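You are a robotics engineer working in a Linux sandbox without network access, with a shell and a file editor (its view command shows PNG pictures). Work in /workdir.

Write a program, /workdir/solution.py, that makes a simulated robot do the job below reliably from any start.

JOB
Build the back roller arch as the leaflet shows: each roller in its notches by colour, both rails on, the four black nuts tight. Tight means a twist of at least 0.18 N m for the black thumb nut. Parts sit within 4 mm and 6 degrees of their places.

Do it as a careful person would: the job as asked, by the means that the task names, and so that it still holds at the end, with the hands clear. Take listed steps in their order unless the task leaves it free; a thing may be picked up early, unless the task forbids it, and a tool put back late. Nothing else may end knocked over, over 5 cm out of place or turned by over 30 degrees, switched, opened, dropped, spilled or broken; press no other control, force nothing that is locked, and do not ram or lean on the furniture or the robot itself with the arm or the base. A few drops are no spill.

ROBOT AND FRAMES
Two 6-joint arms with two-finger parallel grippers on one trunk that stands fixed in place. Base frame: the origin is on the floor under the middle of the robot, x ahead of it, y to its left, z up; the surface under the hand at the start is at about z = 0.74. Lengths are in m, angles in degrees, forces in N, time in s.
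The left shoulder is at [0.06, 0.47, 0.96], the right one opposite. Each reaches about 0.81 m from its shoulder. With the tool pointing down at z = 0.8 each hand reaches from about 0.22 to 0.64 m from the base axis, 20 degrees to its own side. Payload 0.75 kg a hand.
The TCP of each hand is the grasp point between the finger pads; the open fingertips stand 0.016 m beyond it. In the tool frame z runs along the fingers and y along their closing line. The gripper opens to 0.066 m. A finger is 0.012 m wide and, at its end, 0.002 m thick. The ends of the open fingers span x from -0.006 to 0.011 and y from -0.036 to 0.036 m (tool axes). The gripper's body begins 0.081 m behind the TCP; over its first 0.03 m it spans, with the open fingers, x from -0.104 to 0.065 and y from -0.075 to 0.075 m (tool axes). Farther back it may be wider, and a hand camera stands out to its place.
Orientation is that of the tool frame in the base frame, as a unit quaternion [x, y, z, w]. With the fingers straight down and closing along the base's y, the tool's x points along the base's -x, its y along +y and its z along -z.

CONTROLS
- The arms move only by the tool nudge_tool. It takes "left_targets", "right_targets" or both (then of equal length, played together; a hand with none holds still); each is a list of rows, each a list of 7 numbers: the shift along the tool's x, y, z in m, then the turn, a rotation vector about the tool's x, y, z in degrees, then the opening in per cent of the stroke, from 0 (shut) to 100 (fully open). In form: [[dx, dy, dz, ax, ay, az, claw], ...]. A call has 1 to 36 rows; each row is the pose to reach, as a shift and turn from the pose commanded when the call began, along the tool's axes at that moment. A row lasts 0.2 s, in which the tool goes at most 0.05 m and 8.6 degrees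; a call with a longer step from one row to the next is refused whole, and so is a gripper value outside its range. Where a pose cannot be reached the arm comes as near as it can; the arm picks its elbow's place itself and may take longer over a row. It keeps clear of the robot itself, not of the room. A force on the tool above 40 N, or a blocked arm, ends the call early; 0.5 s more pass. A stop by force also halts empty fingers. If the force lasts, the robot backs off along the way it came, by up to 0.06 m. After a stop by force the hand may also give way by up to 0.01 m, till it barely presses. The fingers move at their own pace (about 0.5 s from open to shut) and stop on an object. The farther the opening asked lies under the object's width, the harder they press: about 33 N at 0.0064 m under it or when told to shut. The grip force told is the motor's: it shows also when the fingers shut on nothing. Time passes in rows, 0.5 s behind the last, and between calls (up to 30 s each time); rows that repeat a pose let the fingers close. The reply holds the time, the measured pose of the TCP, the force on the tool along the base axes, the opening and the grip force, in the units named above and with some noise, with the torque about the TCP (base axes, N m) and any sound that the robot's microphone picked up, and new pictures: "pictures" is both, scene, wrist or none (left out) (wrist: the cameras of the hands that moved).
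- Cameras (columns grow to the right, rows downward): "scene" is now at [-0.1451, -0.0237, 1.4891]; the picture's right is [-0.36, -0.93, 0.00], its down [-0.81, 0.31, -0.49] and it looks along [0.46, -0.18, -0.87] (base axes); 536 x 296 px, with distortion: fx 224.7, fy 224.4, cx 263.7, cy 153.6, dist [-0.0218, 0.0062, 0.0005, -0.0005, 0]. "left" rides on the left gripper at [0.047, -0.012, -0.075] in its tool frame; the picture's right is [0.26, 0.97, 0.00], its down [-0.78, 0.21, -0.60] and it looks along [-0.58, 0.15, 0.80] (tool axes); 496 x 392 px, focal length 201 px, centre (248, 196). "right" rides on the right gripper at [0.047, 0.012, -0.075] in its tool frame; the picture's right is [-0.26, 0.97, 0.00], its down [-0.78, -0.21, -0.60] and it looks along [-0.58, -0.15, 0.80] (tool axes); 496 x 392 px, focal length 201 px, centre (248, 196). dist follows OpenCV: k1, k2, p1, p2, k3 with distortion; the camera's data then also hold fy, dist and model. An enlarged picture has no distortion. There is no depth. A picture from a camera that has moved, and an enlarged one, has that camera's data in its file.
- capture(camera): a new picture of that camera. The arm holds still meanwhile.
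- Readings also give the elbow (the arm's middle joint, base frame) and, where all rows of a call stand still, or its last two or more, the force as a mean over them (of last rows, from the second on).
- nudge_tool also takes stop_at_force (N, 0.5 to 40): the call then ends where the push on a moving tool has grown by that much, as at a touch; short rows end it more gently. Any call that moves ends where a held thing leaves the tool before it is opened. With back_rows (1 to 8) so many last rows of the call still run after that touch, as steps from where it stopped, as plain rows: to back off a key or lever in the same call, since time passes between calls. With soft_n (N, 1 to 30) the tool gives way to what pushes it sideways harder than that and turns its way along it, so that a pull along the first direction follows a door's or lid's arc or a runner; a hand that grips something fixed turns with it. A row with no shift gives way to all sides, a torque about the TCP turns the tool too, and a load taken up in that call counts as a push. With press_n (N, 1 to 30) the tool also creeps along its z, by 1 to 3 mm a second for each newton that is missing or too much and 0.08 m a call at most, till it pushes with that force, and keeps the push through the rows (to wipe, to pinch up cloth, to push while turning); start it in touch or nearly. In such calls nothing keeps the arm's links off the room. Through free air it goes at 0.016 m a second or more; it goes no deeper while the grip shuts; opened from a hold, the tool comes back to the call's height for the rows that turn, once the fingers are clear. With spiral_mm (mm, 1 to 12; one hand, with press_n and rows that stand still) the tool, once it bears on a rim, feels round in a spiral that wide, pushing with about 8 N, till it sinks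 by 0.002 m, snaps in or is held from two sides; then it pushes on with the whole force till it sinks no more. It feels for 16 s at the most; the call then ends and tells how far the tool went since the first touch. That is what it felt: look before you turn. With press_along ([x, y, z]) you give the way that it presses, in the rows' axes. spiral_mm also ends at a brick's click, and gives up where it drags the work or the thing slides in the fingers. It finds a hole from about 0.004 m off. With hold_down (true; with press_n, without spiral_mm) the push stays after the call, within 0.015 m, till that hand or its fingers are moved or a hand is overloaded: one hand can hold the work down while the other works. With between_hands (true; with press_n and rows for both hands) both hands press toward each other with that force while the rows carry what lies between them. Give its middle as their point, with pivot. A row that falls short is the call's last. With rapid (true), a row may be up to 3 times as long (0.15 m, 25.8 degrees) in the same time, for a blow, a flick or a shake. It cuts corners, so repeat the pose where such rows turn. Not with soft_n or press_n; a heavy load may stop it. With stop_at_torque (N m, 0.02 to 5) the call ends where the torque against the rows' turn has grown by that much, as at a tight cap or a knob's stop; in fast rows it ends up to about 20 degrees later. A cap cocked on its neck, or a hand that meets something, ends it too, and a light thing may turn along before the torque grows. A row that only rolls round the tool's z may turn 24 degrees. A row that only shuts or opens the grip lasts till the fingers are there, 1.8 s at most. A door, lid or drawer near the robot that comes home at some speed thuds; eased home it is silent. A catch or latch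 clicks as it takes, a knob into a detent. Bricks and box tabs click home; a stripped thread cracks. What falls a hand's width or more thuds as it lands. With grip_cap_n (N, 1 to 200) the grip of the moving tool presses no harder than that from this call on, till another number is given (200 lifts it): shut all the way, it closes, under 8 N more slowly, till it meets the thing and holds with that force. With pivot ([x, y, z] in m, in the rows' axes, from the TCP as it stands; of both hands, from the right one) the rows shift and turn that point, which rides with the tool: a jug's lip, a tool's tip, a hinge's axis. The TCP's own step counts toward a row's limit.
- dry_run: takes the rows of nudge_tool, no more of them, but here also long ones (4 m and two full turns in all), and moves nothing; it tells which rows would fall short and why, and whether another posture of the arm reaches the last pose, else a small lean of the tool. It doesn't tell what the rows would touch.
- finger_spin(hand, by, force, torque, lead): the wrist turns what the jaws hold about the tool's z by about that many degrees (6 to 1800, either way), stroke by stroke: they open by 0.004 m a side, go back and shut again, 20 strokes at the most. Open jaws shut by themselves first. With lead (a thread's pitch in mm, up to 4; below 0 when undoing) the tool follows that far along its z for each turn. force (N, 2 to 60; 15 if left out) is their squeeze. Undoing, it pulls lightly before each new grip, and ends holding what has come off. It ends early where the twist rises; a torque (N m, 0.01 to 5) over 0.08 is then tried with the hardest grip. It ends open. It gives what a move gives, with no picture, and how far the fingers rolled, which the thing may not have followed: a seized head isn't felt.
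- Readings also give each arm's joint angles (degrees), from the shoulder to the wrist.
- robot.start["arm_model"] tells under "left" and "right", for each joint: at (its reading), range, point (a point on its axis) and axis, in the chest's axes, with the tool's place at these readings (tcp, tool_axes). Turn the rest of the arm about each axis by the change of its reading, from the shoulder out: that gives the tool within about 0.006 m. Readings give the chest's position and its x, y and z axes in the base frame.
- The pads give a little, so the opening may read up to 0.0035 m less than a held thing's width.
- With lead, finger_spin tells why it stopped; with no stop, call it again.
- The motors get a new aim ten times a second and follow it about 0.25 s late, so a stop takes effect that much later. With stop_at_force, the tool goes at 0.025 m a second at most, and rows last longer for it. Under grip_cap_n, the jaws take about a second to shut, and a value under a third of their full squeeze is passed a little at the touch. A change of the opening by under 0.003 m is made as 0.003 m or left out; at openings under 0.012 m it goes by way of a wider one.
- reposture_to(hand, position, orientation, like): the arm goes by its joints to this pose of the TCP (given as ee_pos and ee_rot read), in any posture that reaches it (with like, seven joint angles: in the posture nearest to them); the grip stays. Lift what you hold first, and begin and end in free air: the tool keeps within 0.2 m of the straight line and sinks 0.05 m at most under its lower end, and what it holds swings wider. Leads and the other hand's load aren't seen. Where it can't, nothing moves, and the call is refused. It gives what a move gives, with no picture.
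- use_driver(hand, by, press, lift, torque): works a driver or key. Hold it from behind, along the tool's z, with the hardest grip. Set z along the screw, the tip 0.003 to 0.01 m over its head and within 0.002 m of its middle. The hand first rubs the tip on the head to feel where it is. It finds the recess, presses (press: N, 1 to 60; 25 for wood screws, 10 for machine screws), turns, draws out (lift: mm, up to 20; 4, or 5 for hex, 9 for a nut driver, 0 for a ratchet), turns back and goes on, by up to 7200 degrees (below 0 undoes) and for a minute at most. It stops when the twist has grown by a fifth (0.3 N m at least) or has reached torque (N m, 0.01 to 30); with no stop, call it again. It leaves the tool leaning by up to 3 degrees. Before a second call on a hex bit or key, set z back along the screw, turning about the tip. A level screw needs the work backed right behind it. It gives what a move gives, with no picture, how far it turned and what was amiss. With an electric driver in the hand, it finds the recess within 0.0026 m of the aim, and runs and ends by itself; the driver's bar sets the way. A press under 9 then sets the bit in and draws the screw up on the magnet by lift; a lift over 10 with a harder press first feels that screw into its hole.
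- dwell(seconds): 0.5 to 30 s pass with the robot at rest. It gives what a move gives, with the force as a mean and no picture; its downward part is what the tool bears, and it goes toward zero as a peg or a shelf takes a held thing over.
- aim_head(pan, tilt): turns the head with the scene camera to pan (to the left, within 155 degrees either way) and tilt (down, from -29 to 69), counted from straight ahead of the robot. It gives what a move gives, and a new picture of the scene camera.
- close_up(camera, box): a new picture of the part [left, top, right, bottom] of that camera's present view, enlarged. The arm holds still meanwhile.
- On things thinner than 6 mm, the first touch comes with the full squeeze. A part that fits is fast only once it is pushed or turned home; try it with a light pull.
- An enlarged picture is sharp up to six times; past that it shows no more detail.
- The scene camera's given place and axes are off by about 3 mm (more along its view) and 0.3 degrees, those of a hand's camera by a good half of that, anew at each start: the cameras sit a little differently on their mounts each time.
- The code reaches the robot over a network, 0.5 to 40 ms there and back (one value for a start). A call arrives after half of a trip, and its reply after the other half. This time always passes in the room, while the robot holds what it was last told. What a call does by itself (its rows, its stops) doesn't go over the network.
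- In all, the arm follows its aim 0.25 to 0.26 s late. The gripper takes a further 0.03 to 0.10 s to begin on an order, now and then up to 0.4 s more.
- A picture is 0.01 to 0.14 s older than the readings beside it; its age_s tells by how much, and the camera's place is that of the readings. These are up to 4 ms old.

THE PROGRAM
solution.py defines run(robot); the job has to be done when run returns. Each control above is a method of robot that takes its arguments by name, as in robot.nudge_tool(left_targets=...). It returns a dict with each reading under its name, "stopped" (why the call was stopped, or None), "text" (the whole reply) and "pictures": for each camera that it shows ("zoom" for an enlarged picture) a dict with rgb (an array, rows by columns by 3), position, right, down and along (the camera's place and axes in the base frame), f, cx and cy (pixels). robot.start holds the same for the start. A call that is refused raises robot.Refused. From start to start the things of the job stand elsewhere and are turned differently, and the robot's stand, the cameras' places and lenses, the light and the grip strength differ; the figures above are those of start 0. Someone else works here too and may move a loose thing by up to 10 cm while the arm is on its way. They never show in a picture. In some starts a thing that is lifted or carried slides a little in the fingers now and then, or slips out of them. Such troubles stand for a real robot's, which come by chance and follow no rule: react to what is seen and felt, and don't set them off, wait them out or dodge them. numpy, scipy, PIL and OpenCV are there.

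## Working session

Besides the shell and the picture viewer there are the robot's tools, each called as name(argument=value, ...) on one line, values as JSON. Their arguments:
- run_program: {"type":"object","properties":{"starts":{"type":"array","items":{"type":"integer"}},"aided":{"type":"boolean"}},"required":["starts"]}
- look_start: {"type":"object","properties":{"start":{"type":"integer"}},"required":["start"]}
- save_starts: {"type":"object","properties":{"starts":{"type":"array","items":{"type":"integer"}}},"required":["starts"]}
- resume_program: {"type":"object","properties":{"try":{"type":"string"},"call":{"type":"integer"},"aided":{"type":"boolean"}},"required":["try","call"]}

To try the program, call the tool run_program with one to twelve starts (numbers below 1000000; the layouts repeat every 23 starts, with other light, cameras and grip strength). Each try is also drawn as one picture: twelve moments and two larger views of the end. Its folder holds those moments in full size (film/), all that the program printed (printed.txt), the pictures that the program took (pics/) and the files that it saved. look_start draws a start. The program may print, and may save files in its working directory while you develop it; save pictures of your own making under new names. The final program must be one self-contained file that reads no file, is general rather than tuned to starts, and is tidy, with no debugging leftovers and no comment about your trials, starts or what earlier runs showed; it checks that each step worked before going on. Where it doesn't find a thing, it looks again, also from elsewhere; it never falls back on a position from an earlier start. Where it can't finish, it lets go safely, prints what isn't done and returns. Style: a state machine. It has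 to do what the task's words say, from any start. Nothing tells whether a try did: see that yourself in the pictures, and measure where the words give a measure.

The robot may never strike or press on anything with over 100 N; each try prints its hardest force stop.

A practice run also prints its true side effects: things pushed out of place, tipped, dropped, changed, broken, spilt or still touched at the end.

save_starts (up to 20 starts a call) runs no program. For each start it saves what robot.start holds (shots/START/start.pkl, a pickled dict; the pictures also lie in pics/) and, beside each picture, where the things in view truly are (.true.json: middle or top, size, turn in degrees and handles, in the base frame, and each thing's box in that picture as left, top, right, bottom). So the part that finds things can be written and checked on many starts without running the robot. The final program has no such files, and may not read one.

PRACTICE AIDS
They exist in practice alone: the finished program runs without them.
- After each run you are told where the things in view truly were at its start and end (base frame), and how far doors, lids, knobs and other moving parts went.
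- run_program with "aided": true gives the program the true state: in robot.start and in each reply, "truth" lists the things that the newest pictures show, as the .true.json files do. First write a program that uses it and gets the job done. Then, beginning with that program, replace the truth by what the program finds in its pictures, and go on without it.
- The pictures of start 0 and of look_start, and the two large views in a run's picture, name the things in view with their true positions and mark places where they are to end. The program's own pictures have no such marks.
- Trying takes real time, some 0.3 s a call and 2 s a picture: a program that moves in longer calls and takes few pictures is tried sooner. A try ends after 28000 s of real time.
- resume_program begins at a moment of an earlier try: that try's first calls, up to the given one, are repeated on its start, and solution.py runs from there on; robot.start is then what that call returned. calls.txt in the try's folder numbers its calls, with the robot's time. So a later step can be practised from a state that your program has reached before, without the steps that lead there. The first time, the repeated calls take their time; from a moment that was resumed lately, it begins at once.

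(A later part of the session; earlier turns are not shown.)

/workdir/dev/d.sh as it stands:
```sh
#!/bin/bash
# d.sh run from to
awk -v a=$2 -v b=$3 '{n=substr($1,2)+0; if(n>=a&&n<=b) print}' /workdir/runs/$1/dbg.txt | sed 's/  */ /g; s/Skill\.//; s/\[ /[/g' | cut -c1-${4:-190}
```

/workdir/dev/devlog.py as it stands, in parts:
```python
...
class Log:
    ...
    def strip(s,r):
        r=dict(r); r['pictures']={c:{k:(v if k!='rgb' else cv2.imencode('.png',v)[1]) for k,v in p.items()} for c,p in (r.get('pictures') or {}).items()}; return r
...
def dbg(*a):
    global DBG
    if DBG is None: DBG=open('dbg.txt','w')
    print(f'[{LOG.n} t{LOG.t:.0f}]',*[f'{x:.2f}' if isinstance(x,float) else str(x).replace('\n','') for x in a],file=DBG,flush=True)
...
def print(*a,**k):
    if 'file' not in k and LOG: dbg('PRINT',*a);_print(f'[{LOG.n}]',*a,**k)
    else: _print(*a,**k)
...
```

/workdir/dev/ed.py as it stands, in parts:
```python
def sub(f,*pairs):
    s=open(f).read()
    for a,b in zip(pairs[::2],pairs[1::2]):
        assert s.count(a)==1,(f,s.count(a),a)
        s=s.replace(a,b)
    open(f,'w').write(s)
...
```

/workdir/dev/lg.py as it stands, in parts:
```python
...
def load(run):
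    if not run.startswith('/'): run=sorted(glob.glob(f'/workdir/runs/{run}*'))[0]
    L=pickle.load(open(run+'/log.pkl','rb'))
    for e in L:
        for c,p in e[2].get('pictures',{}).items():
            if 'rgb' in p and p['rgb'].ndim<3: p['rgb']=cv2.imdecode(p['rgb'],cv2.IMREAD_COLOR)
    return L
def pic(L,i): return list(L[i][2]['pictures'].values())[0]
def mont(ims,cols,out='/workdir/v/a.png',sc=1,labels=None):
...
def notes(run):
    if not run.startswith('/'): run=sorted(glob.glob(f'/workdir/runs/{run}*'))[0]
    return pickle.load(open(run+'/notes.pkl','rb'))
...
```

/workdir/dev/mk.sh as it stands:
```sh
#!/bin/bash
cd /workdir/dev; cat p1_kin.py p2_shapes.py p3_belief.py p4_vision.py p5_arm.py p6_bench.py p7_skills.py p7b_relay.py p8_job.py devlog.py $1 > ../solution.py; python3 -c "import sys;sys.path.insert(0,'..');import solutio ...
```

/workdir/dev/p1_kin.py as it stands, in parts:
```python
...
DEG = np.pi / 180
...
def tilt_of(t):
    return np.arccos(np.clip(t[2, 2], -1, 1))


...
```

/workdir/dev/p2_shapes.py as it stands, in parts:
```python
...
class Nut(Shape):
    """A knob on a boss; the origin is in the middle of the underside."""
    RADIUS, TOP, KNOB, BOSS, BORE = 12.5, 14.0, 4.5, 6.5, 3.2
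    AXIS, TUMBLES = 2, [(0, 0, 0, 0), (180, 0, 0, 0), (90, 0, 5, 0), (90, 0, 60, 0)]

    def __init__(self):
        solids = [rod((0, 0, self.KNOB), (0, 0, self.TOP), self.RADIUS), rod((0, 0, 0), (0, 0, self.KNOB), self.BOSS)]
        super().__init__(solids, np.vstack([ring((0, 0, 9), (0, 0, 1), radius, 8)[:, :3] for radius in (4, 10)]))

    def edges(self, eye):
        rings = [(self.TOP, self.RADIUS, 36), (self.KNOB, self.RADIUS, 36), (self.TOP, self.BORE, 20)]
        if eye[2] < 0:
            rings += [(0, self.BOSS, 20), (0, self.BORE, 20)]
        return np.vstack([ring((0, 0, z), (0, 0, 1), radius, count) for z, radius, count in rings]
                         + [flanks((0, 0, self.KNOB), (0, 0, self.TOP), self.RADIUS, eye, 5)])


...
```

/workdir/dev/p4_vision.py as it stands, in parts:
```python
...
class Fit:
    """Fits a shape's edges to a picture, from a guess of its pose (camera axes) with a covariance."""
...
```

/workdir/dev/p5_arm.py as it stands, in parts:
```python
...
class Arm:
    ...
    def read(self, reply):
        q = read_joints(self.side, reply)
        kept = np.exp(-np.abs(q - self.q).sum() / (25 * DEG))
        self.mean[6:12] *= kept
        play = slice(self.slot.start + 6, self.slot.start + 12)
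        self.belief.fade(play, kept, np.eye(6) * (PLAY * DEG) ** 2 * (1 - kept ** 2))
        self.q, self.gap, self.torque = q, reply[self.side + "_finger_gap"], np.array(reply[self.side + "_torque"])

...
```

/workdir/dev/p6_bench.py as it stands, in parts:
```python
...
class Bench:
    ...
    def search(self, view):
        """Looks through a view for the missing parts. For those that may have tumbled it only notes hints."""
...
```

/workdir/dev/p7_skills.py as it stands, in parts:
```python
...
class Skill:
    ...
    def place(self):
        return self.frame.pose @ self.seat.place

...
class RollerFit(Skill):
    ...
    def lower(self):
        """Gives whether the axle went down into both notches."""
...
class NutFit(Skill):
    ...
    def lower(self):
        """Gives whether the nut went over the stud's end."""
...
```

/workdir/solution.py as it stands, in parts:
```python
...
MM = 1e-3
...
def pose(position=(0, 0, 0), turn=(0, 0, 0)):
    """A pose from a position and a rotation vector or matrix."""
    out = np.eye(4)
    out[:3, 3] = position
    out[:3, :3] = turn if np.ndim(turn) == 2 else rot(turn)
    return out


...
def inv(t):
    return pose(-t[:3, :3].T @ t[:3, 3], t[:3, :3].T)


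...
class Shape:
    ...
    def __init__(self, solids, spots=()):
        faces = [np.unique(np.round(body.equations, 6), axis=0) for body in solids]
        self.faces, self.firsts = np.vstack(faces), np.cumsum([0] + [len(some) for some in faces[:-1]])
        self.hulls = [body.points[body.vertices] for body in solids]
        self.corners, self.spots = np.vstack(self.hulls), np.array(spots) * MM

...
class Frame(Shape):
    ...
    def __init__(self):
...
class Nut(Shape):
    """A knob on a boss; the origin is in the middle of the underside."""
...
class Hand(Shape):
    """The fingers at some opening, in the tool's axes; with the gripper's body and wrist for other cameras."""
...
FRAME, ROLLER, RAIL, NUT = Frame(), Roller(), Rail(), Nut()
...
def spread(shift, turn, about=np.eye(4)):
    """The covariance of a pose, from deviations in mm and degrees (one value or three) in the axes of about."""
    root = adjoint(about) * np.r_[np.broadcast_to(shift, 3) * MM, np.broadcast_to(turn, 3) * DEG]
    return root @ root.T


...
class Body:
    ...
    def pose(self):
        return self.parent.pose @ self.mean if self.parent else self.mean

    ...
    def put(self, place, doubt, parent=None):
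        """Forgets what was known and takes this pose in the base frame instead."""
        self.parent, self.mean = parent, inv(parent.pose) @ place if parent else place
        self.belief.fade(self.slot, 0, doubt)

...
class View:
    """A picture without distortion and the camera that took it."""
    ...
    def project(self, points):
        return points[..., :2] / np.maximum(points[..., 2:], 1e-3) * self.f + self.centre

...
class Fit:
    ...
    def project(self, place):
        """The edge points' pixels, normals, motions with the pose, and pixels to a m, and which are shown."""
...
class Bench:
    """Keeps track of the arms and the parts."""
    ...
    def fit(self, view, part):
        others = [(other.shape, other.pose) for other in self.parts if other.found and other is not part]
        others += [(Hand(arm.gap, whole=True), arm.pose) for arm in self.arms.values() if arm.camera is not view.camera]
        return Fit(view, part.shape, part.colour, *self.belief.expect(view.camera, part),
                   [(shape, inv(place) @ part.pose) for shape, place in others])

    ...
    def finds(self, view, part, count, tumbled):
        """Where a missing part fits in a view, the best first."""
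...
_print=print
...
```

View /workdir/v/a.png

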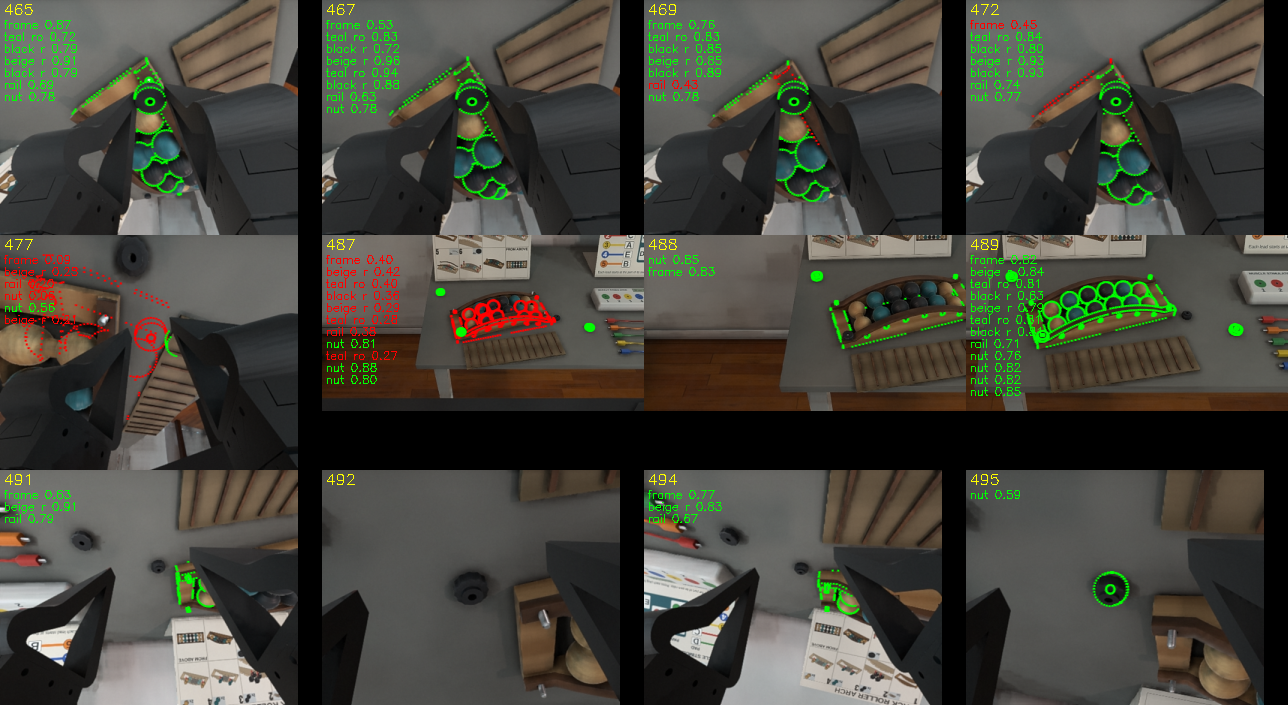

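```bash
cd /workdir/dev; python3 -c "
from lg import *
L=load('022_start2')
ims=[]
for i,c in ((492,(247,196)),(495,(241,198)),(691,(248,196)),(694,(248,196)),(708,(248,196)),(806,(248,196))):
    im=pic(L,i)['rgb'][c[1]-60:c[1]+60,c[0]-60:c[0]+60].astype(float)
    ims.append(np.clip((im/255)**.6*330,0,255).astype(np.uint8))
mont(ims,6,sc=2,labels=[492,495,691,694,708,806])
np.set_printoptions(suppress=True,linewidth=200,precision=4)
for i in range(468,483):
    e=L[i];r=e[2];print(i,e[0],{k:(len(v) if isinstance(v,list) else v) for k,v in e[1].items()},r.get('right_ee_pos'),r.get('right_contact_force'),r.get('right_torque'),r.get('right_finger_gap'),r.get('stopped'), r['text'][-100:] if 'sound' in r['text'].lower() or 'heard' in r['text'].lower() else '')
"; tail -40 ../runs/022_start2/printed.txt | head -0; ls ../runs/022_start2
```

```text
468 nudge_tool {'pictures': 'none', 'right_targets': 5} [0.5081, -0.2757, 0.8028] [3.5, 1.5, -1.1] [-0.06, 0.07, 0.04] 0.0248 None 
469 capture {'camera': 'right'} None None None None None 
470 nudge_tool {'pictures': 'none', 'right_targets': 10} [0.5072, -0.2767, 0.797] [-2.0, -1.0, 7.1] [-0.12, 0.18, 0.01] 0.0248 None 
471 nudge_tool {'pictures': 'none', 'right_targets': 4} [0.5072, -0.2766, 0.7969] [3.6, 0.5, 10.6] [0.09, -0.01, -0.02] 0.0248 None 
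472 capture {'camera': 'right'} None None None None None 
473 nudge_tool {'pictures': 'none', 'right_targets': 35, 'stop_at_torque': 0.15} [0.5072, -0.2754, 0.7951] [-0.3, -0.9, 0.5] [0.03, -0.11, -0.01] 0.0248 None 
474 nudge_tool {'pictures': 'none', 'right_targets': 4} [0.5067, -0.2759, 0.7953] [-2.0, -0.3, -0.6] [0.0, -0.13, 0.06] 0.0248 None 
475 nudge_tool {'pictures': 'none', 'right_targets': 3} [0.5068, -0.2754, 0.7944] [4.3, 1.3, -0.3] [-0.11, 0.1, -0.01] 0.0347 None 
476 nudge_tool {'pictures': 'none', 'right_targets': 28} [0.5058, -0.2744, 0.7963] [2.9, 1.8, -0.5] [-0.08, 0.09, 0.02] 0.0347 None 
477 capture {'camera': 'right'} None None None None None 
478 nudge_tool {'pictures': 'none', 'right_targets': 6} [0.5052, -0.2747, 0.7964] [1.2, 0.2, 0.7] [-0.01, 0.12, -0.02] 0.0347 None 
479 nudge_tool {'pictures': 'none', 'right_targets': 6} [0.5062, -0.2737, 0.7969] [0.6, -0.5, -1.6] [0.03, -0.1, 0.04] 0.0347 None 
480 nudge_tool {'pictures': 'none', 'right_targets': 6} [0.5057, -0.2742, 0.797] [0.4, -0.2, -0.3] [-0.02, 0.1, -0.02] 0.0347 None 
481 nudge_tool {'pictures': 'none', 'right_targets': 6} [0.5062, -0.2741, 0.7971] [0.6, 0.0, -0.5] [-0.01, 0.04, 0.04] 0.0347 None 
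482 nudge_tool {'pictures': 'none', 'right_targets': 3} [0.5064, -0.2736, 0.7965] [2.9, 2.3, 0.1] [-0.06, 0.06, 0.01] 0.0 None 
calls.txt
dbg.txt
film
film.png
log.pkl
notes.pkl
pics
printed.txt
solution.py
```

View /workdir/v/a.png

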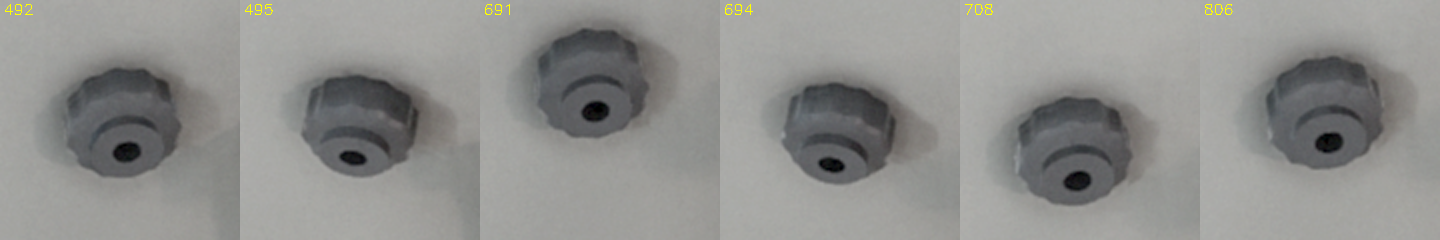

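```bash
cd /workdir/dev; python3 -c "
from lg import *
L=load('022_start2')
ims=[]
for i in (467,469,472,477):
    im=pic(L,i)['rgb'][60:260,150:350].astype(float)
    ims.append(np.clip((im/255)**.6*330,0,255).astype(np.uint8))
mont(ims,4,sc=1.7,labels=[467,469,472,477])
N=notes('022_start2');np.set_printoptions(suppress=True,linewidth=200,precision=1)
for n in N:
    if n[0]=='track' and 445<n[1]<496: print(n[1:3],round(n[3],2),n[4],n[5])
"; grep -h -B1 "^\[.*\] stroke" ../runs/02[0-2]*/dbg.txt | grep follow_held | sed 's/.*miss//' | tr '\n' ' '
```

```text
(451, 'frame') nan [0. 0. 0. 0. 0. 0.] loose
(451, 'nut') 0.62 [ 0.3 -0.5  0.2 -0.  -0.   0. ] loose
(453, 'frame') nan [0. 0. 0. 0. 0. 0.] loose
(453, 'nut') 0.69 [ 0.   0.1 -0.   0.   0.  -0. ] loose
(459, 'frame') nan [0. 0. 0. 0. 0. 0.] loose
(459, 'nut') 0.58 [-0.  0. -0. -0. -0. -0.] loose
(462, 'frame') nan [0. 0. 0. 0. 0. 0.] loose
(462, 'nut') 0.77 [-0.1  0.2 -1.4 -1.3 -3.8 -0.2] held
(463, 'nut') 0.67 [ 0.2  0.1  0.3  0.5 -0.2 -0. ] held
(465, 'frame') 0.81 [ 0.4 -0.1  0.  -0.   0.   0.1] loose
(465, 'nut') 0.76 [-0.  -0.  -0.1 -0.3 -0.   0. ] held
(467, 'frame') 0.81 [-0.1 -0.2 -0.   0.   0.  -0. ] loose
(467, 'nut') 0.76 [ 0.  -0.   0.  -0.1  0.   0. ] held
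(469, 'frame') 0.84 [ 0.2  0.2  0.  -0.  -0.   0. ] loose
(469, 'nut') 0.77 [ 0.1 -0.   0.1 -0.1 -0.1  0. ] held
(472, 'frame') 0.81 [-0.1  0.   0.   0.  -0.   0. ] loose
(472, 'nut') 0.75 [-0.  -0.   0.  -0.1  0.   0. ] held
(477, 'frame') 0.28 [0. 0. 0. 0. 0. 0.] loose
(487, 'frame') 0.43 [0. 0. 0. 0. 0. 0.] loose
(487, 'nut') 0.88 [ 0.1 -0.  -0.  -0.   0.  -0. ] loose
(487, 'nut') 0.8 [-0.1  0.1 -0.   0.  -0.  -0. ] loose
(488, 'nut') nan [0. 0. 0. 0. 0. 0.] loose
(488, 'nut') 0.85 [-0.1 -0.1 -0.   0.  -0.   0. ] loose
(489, 'frame') 0.8 [-0.1 -0.1  0.1 -0.1  0.   0. ] loose
(489, 'nut') 0.82 [-0.1  0.3 -0.   0.   0.1  0. ] loose
(489, 'nut') 0.85 [-0.1 -0.  -0.   0.  -0.  -0. ] loose
(491, 'frame') 0.74 [ 0.   0.1  0.  -0.  -0.  -0. ] loose
(494, 'frame') 0.75 [0.  0.1 0.  0.  0.  0. ] loose
 [0.2 0.4 5.1]  [0.9 0.  5.6]  [0.8 0.2 4.6]  [0.8 0.2 4.6]  [ 0.6 -0.5  3.7]  [0.1 0.5 4. ]  [ 0.6 -0.7  5.9]  [1.5 0.8 3.1]  [1.  0.4 3.8]  [0.7 0.3 4.8]  [ 0.4 -0.   5.2]  [0.3 0.5 5.9]  [-0.1  0.3  4.7]  [0.8 0.1 5.3]  [ 0.2 -0.3  4.8]  [0.6 0.3 4.2]  [0.3 0.3 4.2]  [0.6 0.4 5.7]  [1.  0.2 5.1]  [0.1 1.1 6.2]  [-0.4  0.5  5.7]  [ 0.7 -0.1  5.6]  [0.4 1.4 5.7]  [0.5 0.3 5.6]  [-1.   1.3  9. ]  [-0.9  0.9  8.8]  [0.3 0.3 5. ]  [0.4 0.3 3.6]  [1.5 0.3 5.4]  [0.6 0.7 4.7]  [0.6 0.2 4.9]  [0.6 0.4 5.4]  [0.4 0.6 4.9]  [ 0.3 -1.   4.6] 
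```

View /workdir/v/a.png

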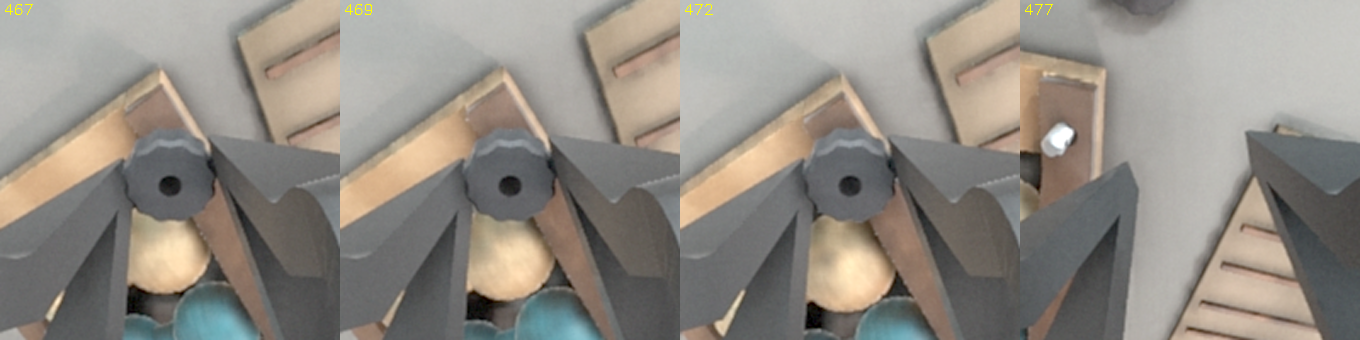

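```bash
cd /workdir/dev; ./d.sh 022_start2 420 446 170 | tail -4;  ./d.sh 022_start2 520 690 170
```

```text
[433 t879] resists [0.07 0.08 -0.81]
[440 t888] NutFit.regrip [0.79 0.75] [0.16 -0. -1.1 ] off [0.5 -0.1 -0.3 -0.1 0.1 -0.1] 24.60 frame [529.3 -109.5 101.2]
[444 t894] tighten [11 22 30 32]
[446 t897] SEATED near left nut [0.79 0.75] [0.2 -0. -1.1 0. 0.1 -0. ]
[521 t1060] sight nut [nan 0.67]
[523 t1063] sight nut [nan 0.69]
[529 t1072] sight nut [nan 0.67]
[530 t1074] pick nut right 24.80 [489.09 -428.85 739.85]
[532 t1077] follow_held [nan 0.82] in hand [0.87 -0.24 10.22] d [0.2 -0.1 -0.3 -4.1 2.1 -0. ] miss [-139.1 99.7 -1.7]
[533 t1077] follow_held [0.82 0.71] in hand [0.94 -0.24 9.83] d [-0.1 -0.1 0.4 -0.2 -0.1 0. ] miss [-139.1 99.7 -1.3]
[535 t1083] follow_held [0.76 0.79] in hand [0.97 -0.24 10.06] d [-0. 0. -0.2 0. 0.1 0. ] miss [-1.2 1. 33. ]
[537 t1085] follow_held [0.81 0.79] in hand [0.85 -0.2 10.23] d [0. 0.2 -0.1 0.1 0.1 0. ] miss [-1. 2.1 19.5]
[544 t1096] follow_held [0.8 0.79] in hand [0.92 -0.18 10.23] d [-0.1 -0.1 -0. -0. 0.1 0. ] miss [-0.7 1.2 14.6]
[551 t1106] follow_held [0.82 0.78] in hand [0.93 -0.15 10.21] d [-0. 0. 0. 0. 0.1 0. ] miss [-0.2 1.4 13.7]
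[558 t1116] follow_held [0.8 0.79] in hand [0.94 -0.12 10.2 ] d [-0. 0. 0. 0. 0.1 0. ] miss [-1.6 1.4 14.7]
[560 t1118] follow_held [0.8 0.79] in hand [0.92 -0.11 10.24] d [-0. 0. -0. 0. 0. 0.] miss [-0.1 -0.1 15. ]
[563 t1123] follow_held [0.83 0.78] in hand [0.94 -0.1 10.19] d [-0. -0. 0. -0. 0. 0.] miss [-0.9 0.9 8.8]
[566 t1135] stroke right 0.00 132.71 220.00
[571 t1147] NutFit.regrip [0.78 0.73] [-0.23 0.12 6.86] off [0.1 -0. 0.3 -0.1 0. 0.1] 24.60 frame [547.5 -93.9 106.7]
[581 t1175] NutFit.regrip [0.73 0.73] [-0.05 0.12 5.76] off [-0.4 1.8 0.4 -0.2 -0.2 0.1] 24.80 frame [547.2 -93.8 106.5]
[590 t1201] NutFit.regrip [0.73 0.72] [0.01 0.37 4.96] off [0.9 0.7 -0.3 -0. -0.2 0.3] 24.20 frame [546.2 -94.1 106. ]
[599 t1227] NutFit.regrip [0.72 0.74] [0.09 0.12 4.13] off [-0. 0.4 1. 0.1 -0. -0.1] 24.60 frame [545.3 -94.1 105.8]
[607 t1254] NutFit.regrip [0.74 0.75] [0.02 0.15 3.44] off [1.1 0.8 -0.7 0.2 -0. 0.2] 24.80 frame [544.8 -94. 105.4]
[617 t1282] NutFit.regrip [0.75 0.78] [0.07 -0.01 2.81] off [0.6 1.3 -0.1 -0.2 -0.1 0. ] 24.20 frame [544.2 -93.9 105.3]
[624 t1305] NutFit.regrip [0.78 0.77] [0.07 0.32 2.32] off [-0.5 1.6 -0.1 -0.3 -0.1 -0.1] 24.60 frame [543.3 -93.8 105. ]
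[631 t1327] NutFit.regrip [0.77 0.76] [0.07 0.07 1.65] off [0.7 0.8 -0.5 -0.1 -0.1 -0.2] 24.80 frame [542.8 -93.9 104.9]
[637 t1346] NutFit.regrip [0.76 0.79] [0.26 0.57 0.83] off [0.3 1.1 0.6 -0.3 0.1 -0.1] 24.60 frame [542.1 -93.7 104.8]
[645 t1369] NutFit.regrip [0.79 0.8 ] [0.1 0.01 0.72] off [0.4 0.4 -0.7 -0.1 -0.1 0.2] 24.60 frame [541.4 -93.8 104.7]
[655 t1393] NutFit.regrip [0.8 0.8] [-0.01 -0.05 0.51] off [0.9 -0.1 0.9 -0.1 -0. 0. ] 24.60 frame [541.6 -93.8 104.8]
[665 t1416] NutFit.regrip [0.8 0.8] [-0.03 0.02 0.2 ] off [1.6 1.3 0.2 -0.4 0.1 0.1] 24.60 frame [541.3 -93.9 104.7]
[666 t1422] !! stopped 666 stopped in row 16 (right hand): the torque grew by the amount asked; the commanded pose is now the measured one
[666 t1422] resists [-0.03 0.02 0.05]
[673 t1432] NutFit.regrip [0.8 0.79] [0.01 -0.12 -0.05] off [0.5 0.3 -0.1 0.1 0.2 -0. ] 24.40 frame [541.6 -93.7 104.7]
[678 t1439] tighten [18 19 28 28 33]
[680 t1441] SEATED near right nut [0.8 0.79] [0. -0.1 -0.1 -0. 0. -0. ]
[681 t1444] plan far right nut right cost 2.27 grip 3 lean 16 16 110
[683 t1450] PRINT Trouble: the nut is not where it was
[686 t1456] finds 686 nut [(0.79, [532, -325, 740], 6), (0.79, [536, -327, 745], 36), (0.79, [536, -327, 756], 172), (0.78, [536, -328, 743], 36)]
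[687 t1456] finds 687 nut [(0.78, [532, -325, 740], 2), (0.77, [532, -324, 741], 3), (0.77, [537, -327, 744], 39), (0.77, [539, -328, 742], 39)]
[688 t1456] finds 688 nut [(0.78, [536, -327, 755], 179), (0.78, [532, -325, 740], 2), (0.76, [536, -327, 757], 98), (0.75, [537, -328, 746], 46)]
[688 t1456] Bench.look_from_head missing ['nut']
```

```bash
cd /workdir/dev; cat vt3.py offplan.py; cat ed.py
```

```text
import vt2
from vt2 import *
from lg import mont
ims=[];h=S.hunt;want=globals()[sys.argv[2]]
def hh(view,shape,fits,count,tumbled):
    r=h(view,shape,fits,count,tumbled)
    if shape is want:
        im=np.dstack([fits*255]*3).astype(np.uint8).copy()
        for k,p in enumerate(r):
            u=view.project(apply(inv(view.camera.pose)@p,shape.spots))
            for x in u: cv2.circle(im,(int(x[0]),int(x[1])),0,(255,0,0),-1)
            cv2.putText(im,str(k),(int(u[0,0])+6,int(u[0,1])),0,.4,(0,255,0),1)
        ims.append(im)
    return r
S.hunt=hh
sys.stdout.write(one(sys.argv[1])+'\n');mont(ims[:3],3,sys.argv[3])
import sys,json,glob,pickle,time
sys.path.insert(0,'/workdir')
import solution as S
from solution import *
S.dbg=S.say=lambda *a:None
class R:
    Refused=Exception
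def things(n):
    out=[]
    for f in glob.glob(f'/workdir/shots/{n}/pics/*.true.json'):
        for t in json.load(open(f))['things']:
            if not any(o['name']==t['name'] and np.allclose(o['centre'],t['centre'],atol=.003) for o in out): out.append(t)
    return out
def bench(n):
    r=R();r.start=pickle.load(open(f'/workdir/shots/{n}/start.pkl','rb'));b=Bench(r)
    for t in things(n):
        nm=t['name'];x,y,z=t['centre'];yaw=t['yaw']*DEG
        key='frame' if 'frame' in nm else 'rail' if 'rail' in nm else 'nut' if 'nut' in nm else nm
        p=next((p for p in b.parts if p.name==key and not p.found),None)
        if p is None: continue
        if key=='frame': yaw=wrap(yaw-np.pi/2,np.pi)+np.pi/2
        p.put(flat(x,y,yaw,z if p.shape is ROLLER else TABLE_Z),ON_TABLE[p.shape]);p.found=True;p.home=p.pose
    return b
def one(n):
    b=bench(n);t0=time.process_time()
    g=FrameShift(b).best_place()
    if g is not None: b.frame.put(g,ON_TABLE[FRAME])
    out=[f'{n:2d} {mmdeg(b.frame.pose)[[0,1,5]].round().astype(int)}']
    for st in b.stages:
        while (seats:=[s for s in st if not s.done]):
            if seats[0].name=='far rail':
                und=list(b.arms.values())
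                while (und:=EndDraw(b).wanted(und)):
                    k=0;arm=und.pop()
                    while EndDraw(b).too_far(arm) and EndDraw(b).has_room(arm) and k<7:
                        k+=1;b.frame.mean=turned(b.frame.pose,apply(b.frame.pose,(-SIDES[arm.side]*.165,0,0)),SIDES[arm.side]*.008/.33)
                    if k: out.append(f'DRAW{arm.side[0]}{k*8}')
            sk=Job.FITS[seats[0].shape](b)
            try: w=sk.plan(b.spares(seats[0]),seats)
            except Trouble as e:
                sp=b.spares(seats[0])
                if sp and len(out)<25:
                    r=Job.RELAYS[sp[0].shape](b);r.moved=sp[:1]
                    try: w=r.plan(sp[:1],r.spots(sp[0]));out.append(f'RELAY{(sp[0].pose[:2,3]*1000).round()}->{(r.place[:2,3]*1000).round()}c{w.cost:.0f}');sp[0].put(r.place,ON_TABLE[sp[0].shape]);continue
                    except Trouble: pass
                out.append('FAIL:'+seats[0].name+str(len(sp)));[setattr(s,'done',True) for s in seats];continue
            i=wayinfo(sk,w)
            if w.cost>3.5+w.seat.cost or w.seat.name=='far rail' or w.seat.shape is NUT and w.placing[1]<1.9: out.append(f"{''.join(x[0] for x in i[0].split()[:-1])}{i[1][0].upper()}{i[3]:.0f}g{i[5]}({i[7]},{i[8]}{','+str(i[9]) if i[9] else ''})")
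            S._ls(sk)
    return ' '.join(out)+f' {time.process_time()-t0:.0f}s'
if __name__=='__main__':
    from multiprocessing import Pool
    for l in Pool(2).imap(one,eval(sys.argv[1])): _=sys.stdout.write(l+'\n')
def sub(f,*pairs):
    s=open(f).read()
    for a,b in zip(pairs[::2],pairs[1::2]):
        assert s.count(a)==1,(f,s.count(a),a)
        s=s.replace(a,b)
    open(f,'w').write(s)
def between(f,a,b,new):
    s=open(f).read();assert s.count(a)==1,(f,s.count(a),a);i=s.index(a);j=s.index(b,i+1) if b else len(s)
    open(f,'w').write(s[:i]+new+s[j:])
```

```bash
cd /workdir/dev; cat > vt4.py <<'E'
import sys,pickle,time
sys.path.insert(0,'/workdir')
import solution as S
from solution import *
from lg import load,notes,pic,mont
S.dbg=S.say=lambda *a:None
class Lg: n=0;t=0;notes=[]
S.LOG=Lg
class R: Refused=Exception
def restore(L,st):
    r=R();r.start=L[0][2];b=Bench(r)
    for k,(m,q,g,bm,cm) in st['arms'].items():
        a=b.arms[k];a.mean,a.q,a.gap,a.base.mean,a.camera.mean=m.copy(),q,g,bm,cm
    b.head.mean=st['head'];b.scene_camera.mean=st['sc']
    for p,(f,T,s) in zip(b.parts,st['parts']):
        p.found=f;p.parent=b.frame if s else None;p.mean=inv(b.frame.pose)@T if s else T;p.home=T
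    b.belief.cov=st['cov'].copy()
    v=View(pic(L,st['n']),b.scene_camera) if st['cam']=='scene' else View(pic(L,st['n']),b.arms[st['cam']].camera,Hand(b.arms[st['cam']].gap))
    return b,v,b.parts[st['part']]
def crop(L,n,view,fit,half=60,sc=3):
    im=np.clip((pic(L,n)['rgb']/255.)**.6*330,0,255).astype(np.uint8)
    px,_,_,_,sh=fit.project(fit.pose);c=px[sh].mean(0).astype(int)
    im=np.pad(im,((half,half),(half,half),(0,0)))[c[1]:c[1]+2*half,c[0]:c[0]+2*half]
    im=cv2.resize(im,None,fx=sc,fy=sc,interpolation=cv2.INTER_CUBIC)
    for u in (px[sh]-c+half)*sc-.5: cv2.circle(im,(int(u[0]*16),int(u[1]*16)),12,(255,0,0),-1,cv2.LINE_AA,4)
    return im
E
cat > t4.py <<'E'
from vt4 import *
L=load('022_start2');N=notes('022_start2')
sts=[n[2] for n in N if n[0]=='state' and n[2]['cam']!='scene']
def ev(st,b,v,p,draw=None):
    best=None
    g=np.array([541,-331,754])*MM
    hits=[f.place for f in st['finds']]
    c=hits[0]@np.r_[0,0,.007,1]
    for dx in (0,):
        p.put(pose((c[0],c[1],.754),(np.pi,0,0)),spread((5,5,1),1))
        f=b.fit(v,p)
    return f
B=[]
for st in sts:
    b,v,p=restore(L,st);st['finds']=b.finds(v,p,14,True);B.append((st,b,v,p))
for boss,knob,top,rad,bore in [(6.5,4.5,14,12.5,3.2),(7.5,4.5,14,12.5,3.2),(8,4.5,14,12.5,3.2),(8,4,14,12.5,3.2),(8,3.5,14,12.5,3.2),(8,4,14,12.5,2.8),(8,4,14,12.8,3),(8,4,14,12.2,3),(7.5,4,14,12.5,3),(8.5,4,14,12.5,3)]:
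    Nut.BOSS,Nut.KNOB,Nut.TOP,Nut.RADIUS,Nut.BORE=boss,knob,top,rad,bore;NUT.__init__()
    q=[ev(*x).quality for x in B];S._print(boss,knob,top,rad,bore,np.round(q,2),round(np.mean(q),3))
Nut.BOSS,Nut.KNOB,Nut.TOP,Nut.RADIUS,Nut.BORE=8,4,14,12.5,3;NUT.__init__()
mont([crop(L,x[0]['n'],x[2],ev(*x),45) for x in B[:5]],5)
E
OMP_NUM_THREADS=1 python3 t4.py
```

```text
6.5 4.5 14 12.5 3.2 [0.57 0.56 0.6  0.56 0.58 0.58 0.58 0.59] 0.577
7.5 4.5 14 12.5 3.2 [0.65 0.61 0.68 0.62 0.66 0.66 0.66 0.68] 0.652
8 4.5 14 12.5 3.2 [0.71 0.67 0.73 0.69 0.71 0.71 0.71 0.73] 0.708
8 4 14 12.5 3.2 [0.66 0.62 0.7  0.65 0.66 0.66 0.66 0.68] 0.662
8 3.5 14 12.5 3.2 [0.61 0.57 0.64 0.6  0.62 0.61 0.61 0.63] 0.61
8 4 14 12.5 2.8 [0.65 0.61 0.69 0.63 0.65 0.66 0.66 0.68] 0.655
8 4 14 12.8 3 [0.62 0.54 0.64 0.59 0.63 0.63 0.63 0.65] 0.616
8 4 14 12.2 3 [0.7  0.69 0.72 0.68 0.7  0.7  0.7  0.71] 0.7
7.5 4 14 12.5 3 [0.61 0.56 0.64 0.58 0.61 0.61 0.62 0.63] 0.608
8.5 4 14 12.5 3 [0.69 0.66 0.72 0.67 0.68 0.68 0.69 0.7 ] 0.687
```

View /workdir/v/a.png

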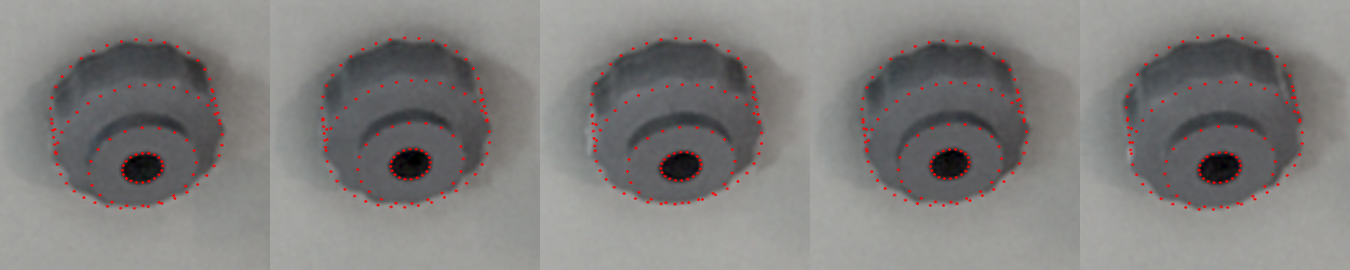

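```bash
cd /workdir/dev; python3 - <<'E'
from ed import *
sub('p2_shapes.py',"rings += [(0, self.BOSS, 20), (0, self.BORE, 20)]","rings += [(0, self.BOSS, 24), (self.KNOB, self.BOSS, 24), (0, self.BORE, 20)]")
E
./mk.sh; cat > t4.py <<'E'
from vt4 import *
L=load('022_start2');N=notes('022_start2')
sts=[n[2] for n in N if n[0]=='state' and n[2]['cam']!='scene']
def ev(st,b,v,p,draw=None):
    c=st['finds'][0].place@np.r_[0,0,.007,1]
    p.put(pose((c[0],c[1],.754),(np.pi,0,0)),spread((5,5,1),1))
    return b.fit(v,p)
B=[]
for st in sts:
    b,v,p=restore(L,st);st['finds']=b.finds(v,p,14,True);B.append((st,b,v,p))
U=[]
b=B[0][1]
for run in ('022_start2','022_start9','022_start20'):
  L2=load(run);N2=notes(run)
  fs=[n for n in N2 if n[0]=='fit' and n[2]=='nut' and n[3]>.55 and n[4]>50 and n[8][2,3]<.14 and n[1]<(480 if run[-2:]=='t2' else 9999) and L2[n[1]][1]['camera']!='scene']
  for n in fs[::max(1,len(fs)//10)]:
    side=L2[n[1]][1]['camera'];gap=next(e[2][side+'_finger_gap'] for e in L2[n[1]::-1] if side+'_finger_gap' in e[2])
    U.append((View(pic(L2,n[1]),b.arms[side].camera,Hand(gap)),n[8]))
for boss,knob,top,rad,bore in [(8,4.5,14,12.5,3.2),(8,5,14,12.5,3.2),(8,5,14,12.2,3.2),(8,5,14,12,3.2),(8,5.5,14,12.2,3.2),(8,4.5,14,12.2,3.2),(8.3,5,14,12.2,3.2),(8,5,14,12.2,3),(8,5,14,12.2,3.4),(8,5,14,11.8,3.2)]:
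    Nut.BOSS,Nut.KNOB,Nut.TOP,Nut.RADIUS,Nut.BORE=boss,knob,top,rad,bore;NUT.__init__()
    q=[ev(*x).quality for x in B]
    f=[Fit(v,NUT,'black',T,spread(1.5,1.5),[]) for v,T in U]
    S._print(boss,knob,top,rad,bore,round(np.mean(q),3),'upright',len(U),round(np.mean([x.quality for x in f]),3),'depth',round(np.mean([x.pose[2,3]-T[2,3] for x,(v,T) in zip(f,U)])*1000,2))
E
OMP_NUM_THREADS=1 python3 t4.py
```

```text
8 4.5 14 12.5 3.2 0.649 upright 32 0.758 depth 0.06
8 5 14 12.5 3.2 0.673 upright 32 0.756 depth -0.4
8 5 14 12.2 3.2 0.66 upright 32 0.747 depth -1.7
8 5 14 12 3.2 0.633 upright 32 0.736 depth -2.52
8 5.5 14 12.2 3.2 0.656 upright 32 0.738 depth -2.04
8 4.5 14 12.2 3.2 0.65 upright 32 0.755 depth -1.21
8.3 5 14 12.2 3.2 0.643 upright 32 0.747 depth -1.68
8 5 14 12.2 3 0.676 upright 32 0.753 depth -1.78
8 5 14 12.2 3.4 0.629 upright 32 0.722 depth -1.51
8 5 14 11.8 3.2 0.59 upright 32 0.725 depth -3.25
```

```bash
cd /workdir/dev; python3 - <<'E'
from ed import *
sub('p2_shapes.py',"12.5, 14.0, 4.5, 6.5, 3.2","12.5, 14.0, 5.0, 8.0, 3.1")
E
./mk.sh; cat > t4.py <<'E'
from vt4 import *
L=load('022_start2');N=notes('022_start2')
sts=[n[2] for n in N if n[0]=='state' and n[2]['cam']!='scene']
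for st in sts:
    b,v,p=restore(L,st);t=time.process_time();r=b.finds(v,p,14,True)
    S._print(st['n'],[(round(float(f.quality),2),(f.place[:3,3]*1000).round().astype(int).tolist(),round(tilt_of(f.place)/DEG)) for f in r[:5]],round(time.process_time()-t,1))
E
OMP_NUM_THREADS=1 python3 t4.py
```

```text
492 [(0.69, [541, -318, 754], 178), (0.65, [539, -318, 757], 178), (0.62, [538, -318, 758], 178), (0.61, [546, -315, 739], 43), (0.61, [543, -317, 734], 3)] 1.7
691 [(0.65, [536, -328, 752], 179), (0.65, [536, -328, 753], 179), (0.62, [542, -328, 737], 39), (0.62, [534, -328, 755], 179), (0.57, [538, -327, 732], 3)] 1.4
708 [(0.72, [537, -327, 754], 177), (0.72, [536, -327, 754], 177), (0.68, [535, -328, 756], 178), (0.67, [538, -326, 734], 4), (0.61, [535, -327, 737], 3)] 1.4
736 [(0.7, [539, -327, 754], 178), (0.67, [537, -328, 756], 178), (0.62, [542, -328, 740], 38), (0.59, [538, -326, 740], 23), (0.58, [539, -329, 740], 27)] 1.5
767 [(0.68, [543, -332, 755], 179), (0.63, [540, -333, 758], 179), (0.61, [542, -332, 737], 1), (0.6, [549, -329, 738], 40), (0.58, [549, -332, 739], 39)] 1.5
788 [(0.67, [542, -332, 755], 179), (0.63, [543, -331, 736], 2), (0.59, [552, -330, 744], 90), (0.58, [550, -331, 737], 41), (0.54, [538, -332, 740], 1)] 1.4
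806 [(0.69, [542, -331, 755], 179), (0.65, [551, -331, 736], 43), (0.64, [549, -331, 737], 40), (0.63, [550, -328, 736], 43), (0.61, [542, -331, 739], 24)] 1.4
820 [(0.71, [543, -331, 755], 179), (0.65, [540, -332, 759], 179), (0.61, [543, -331, 737], 2), (0.59, [548, -329, 740], 40), (0.59, [550, -331, 738], 39)] 1.5
```

```bash
cd /workdir/dev; cat > q6.py <<'E'
import glob,re,numpy as np
from collections import defaultdict
D=defaultdict(list)
for f in sorted(glob.glob('/workdir/runs/0[12]*/dbg.txt')):
    if f.split('/')[3]<'019': continue
    cur=None;ms=[]
    L=open(f).read().split('\n')
    for i,l in enumerate(L):
        m=re.search(r'plan (\w+ \w+ nut) (\w+) .* lean (\d+) (\d+)',l)
        if m: cur=m.groups();ms=[]
        if cur and 'follow_held' in l: ms.append([float(x) for x in l.split('miss')[1].strip(' []').split()])
        if cur and '] stroke' in l:
            nx=next((x for x in L[i+1:i+3] if 'regrip' in x),None)
            z=float(re.findall(r'\[([^\]]*)\]',nx)[2].split()[2]) if nx else -1
            k=[j for j,m in enumerate(ms) if m[2]<17][0]
            D[cur[0]].append((f.split('/')[3],cur[3],len(ms)-k,ms[-2],ms[-1],z));cur=None
for k,v in D.items():
    print(k)
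    for x in v: print('  ',*x)
E
python3 q6.py
```

```text
far right nut
   020_start0 1 8 [-0.3, 0.6, 15.0] [0.1, -0.2, 4.9] 5.64
   020_start2 1 6 [0.3, -0.1, 15.8] [0.6, -0.5, 3.7] 4.61
   020_start5 6 7 [0.4, -0.3, 16.1] [1.0, 0.4, 3.8] 4.44
   020_start7 1 7 [0.2, 0.8, 15.9] [0.2, -0.3, 4.8] 5.21
   022_start17 21 6 [-0.5, 0.5, 14.8] [1.0, 0.2, 5.1] 5.54
   022_start19 21 6 [-0.5, -0.2, 15.5] [0.7, -0.1, 5.6] 5.58
   022_start20 36 8 [-0.5, -0.3, 14.6] [1.5, 0.3, 5.4] 5.53
   022_start9 11 7 [-0.0, -0.5, 14.0] [0.4, 0.6, 4.9] 5.14
near left nut
   020_start0 1 6 [-0.0, -0.1, 15.0] [0.2, 0.4, 5.1] 4.7
   020_start2 6 8 [0.1, -0.0, 16.4] [0.1, 0.5, 4.0] 3.97
   020_start5 1 9 [-0.8, 0.9, 15.1] [0.7, 0.3, 4.8] 4.8
   020_start7 1 6 [-0.8, 0.1, 13.8] [0.3, 0.5, 5.9] 5.13
   022_start17 1 6 [0.1, -0.1, 14.4] [0.3, 0.3, 4.2] 4.52
   022_start19 1 6 [-0.1, 0.3, 14.5] [0.1, 1.1, 6.2] 5.4
   022_start2 1 6 [-0.3, 0.2, 15.3] [0.5, 0.3, 5.6] 5.15
   022_start20 1 6 [0.3, -0.3, 15.3] [0.4, 0.3, 3.6] 4.03
   022_start9 1 7 [-0.4, -0.1, 15.3] [0.6, 0.2, 4.9] 4.67
near right nut
   020_start0 1 9 [0.1, 0.1, 14.4] [0.9, 0.0, 5.6] 5.72
   020_start2 1 6 [-0.5, 0.2, 15.2] [0.8, 0.2, 4.6] 4.85
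   020_start5 1 6 [-0.4, -0.1, 15.4] [1.5, 0.8, 3.1] 3.52
   020_start7 1 13 [-0.2, 0.3, 13.1] [-0.1, 0.3, 4.7] 5.08
   022_start17 1 6 [-0.1, 0.3, 14.0] [0.6, 0.3, 4.2] 4.61
   022_start19 1 6 [-0.7, 0.1, 15.1] [-0.4, 0.5, 5.7] 5.93
   022_start2 1 6 [-0.7, 0.3, 14.9] [-1.0, 1.3, 9.0] -1
   022_start2 6 9 [-0.1, -0.1, 15.0] [-0.9, 0.9, 8.8] 6.86
   022_start20 1 6 [0.3, 0.0, 15.3] [0.3, 0.3, 5.0] 5.03
   022_start9 1 8 [-0.0, -0.1, 15.7] [0.6, 0.4, 5.4] 5.24
far left nut
   020_start0 21 6 [0.5, -0.5, 14.7] [0.8, 0.2, 4.6] 5.26
   020_start2 41 6 [0.3, 0.1, 15.1] [0.6, -0.7, 5.9] 5.57
   020_start5 6 6 [-0.2, -0.2, 16.1] [0.4, -0.0, 5.2] 5.46
   020_start7 26 6 [-0.1, 0.5, 13.3] [0.8, 0.1, 5.3] 5.26
   022_start17 21 7 [-0.5, 0.2, 15.2] [0.6, 0.4, 5.7] 5.13
   022_start19 6 7 [-0.3, 0.1, 15.0] [0.4, 1.4, 5.7] 5.91
   022_start20 1 7 [0.2, -0.3, 13.4] [0.6, 0.7, 4.7] 4.92
   022_start9 26 9 [0.1, 0.1, 13.6] [0.3, -1.0, 4.6] 4.54
```

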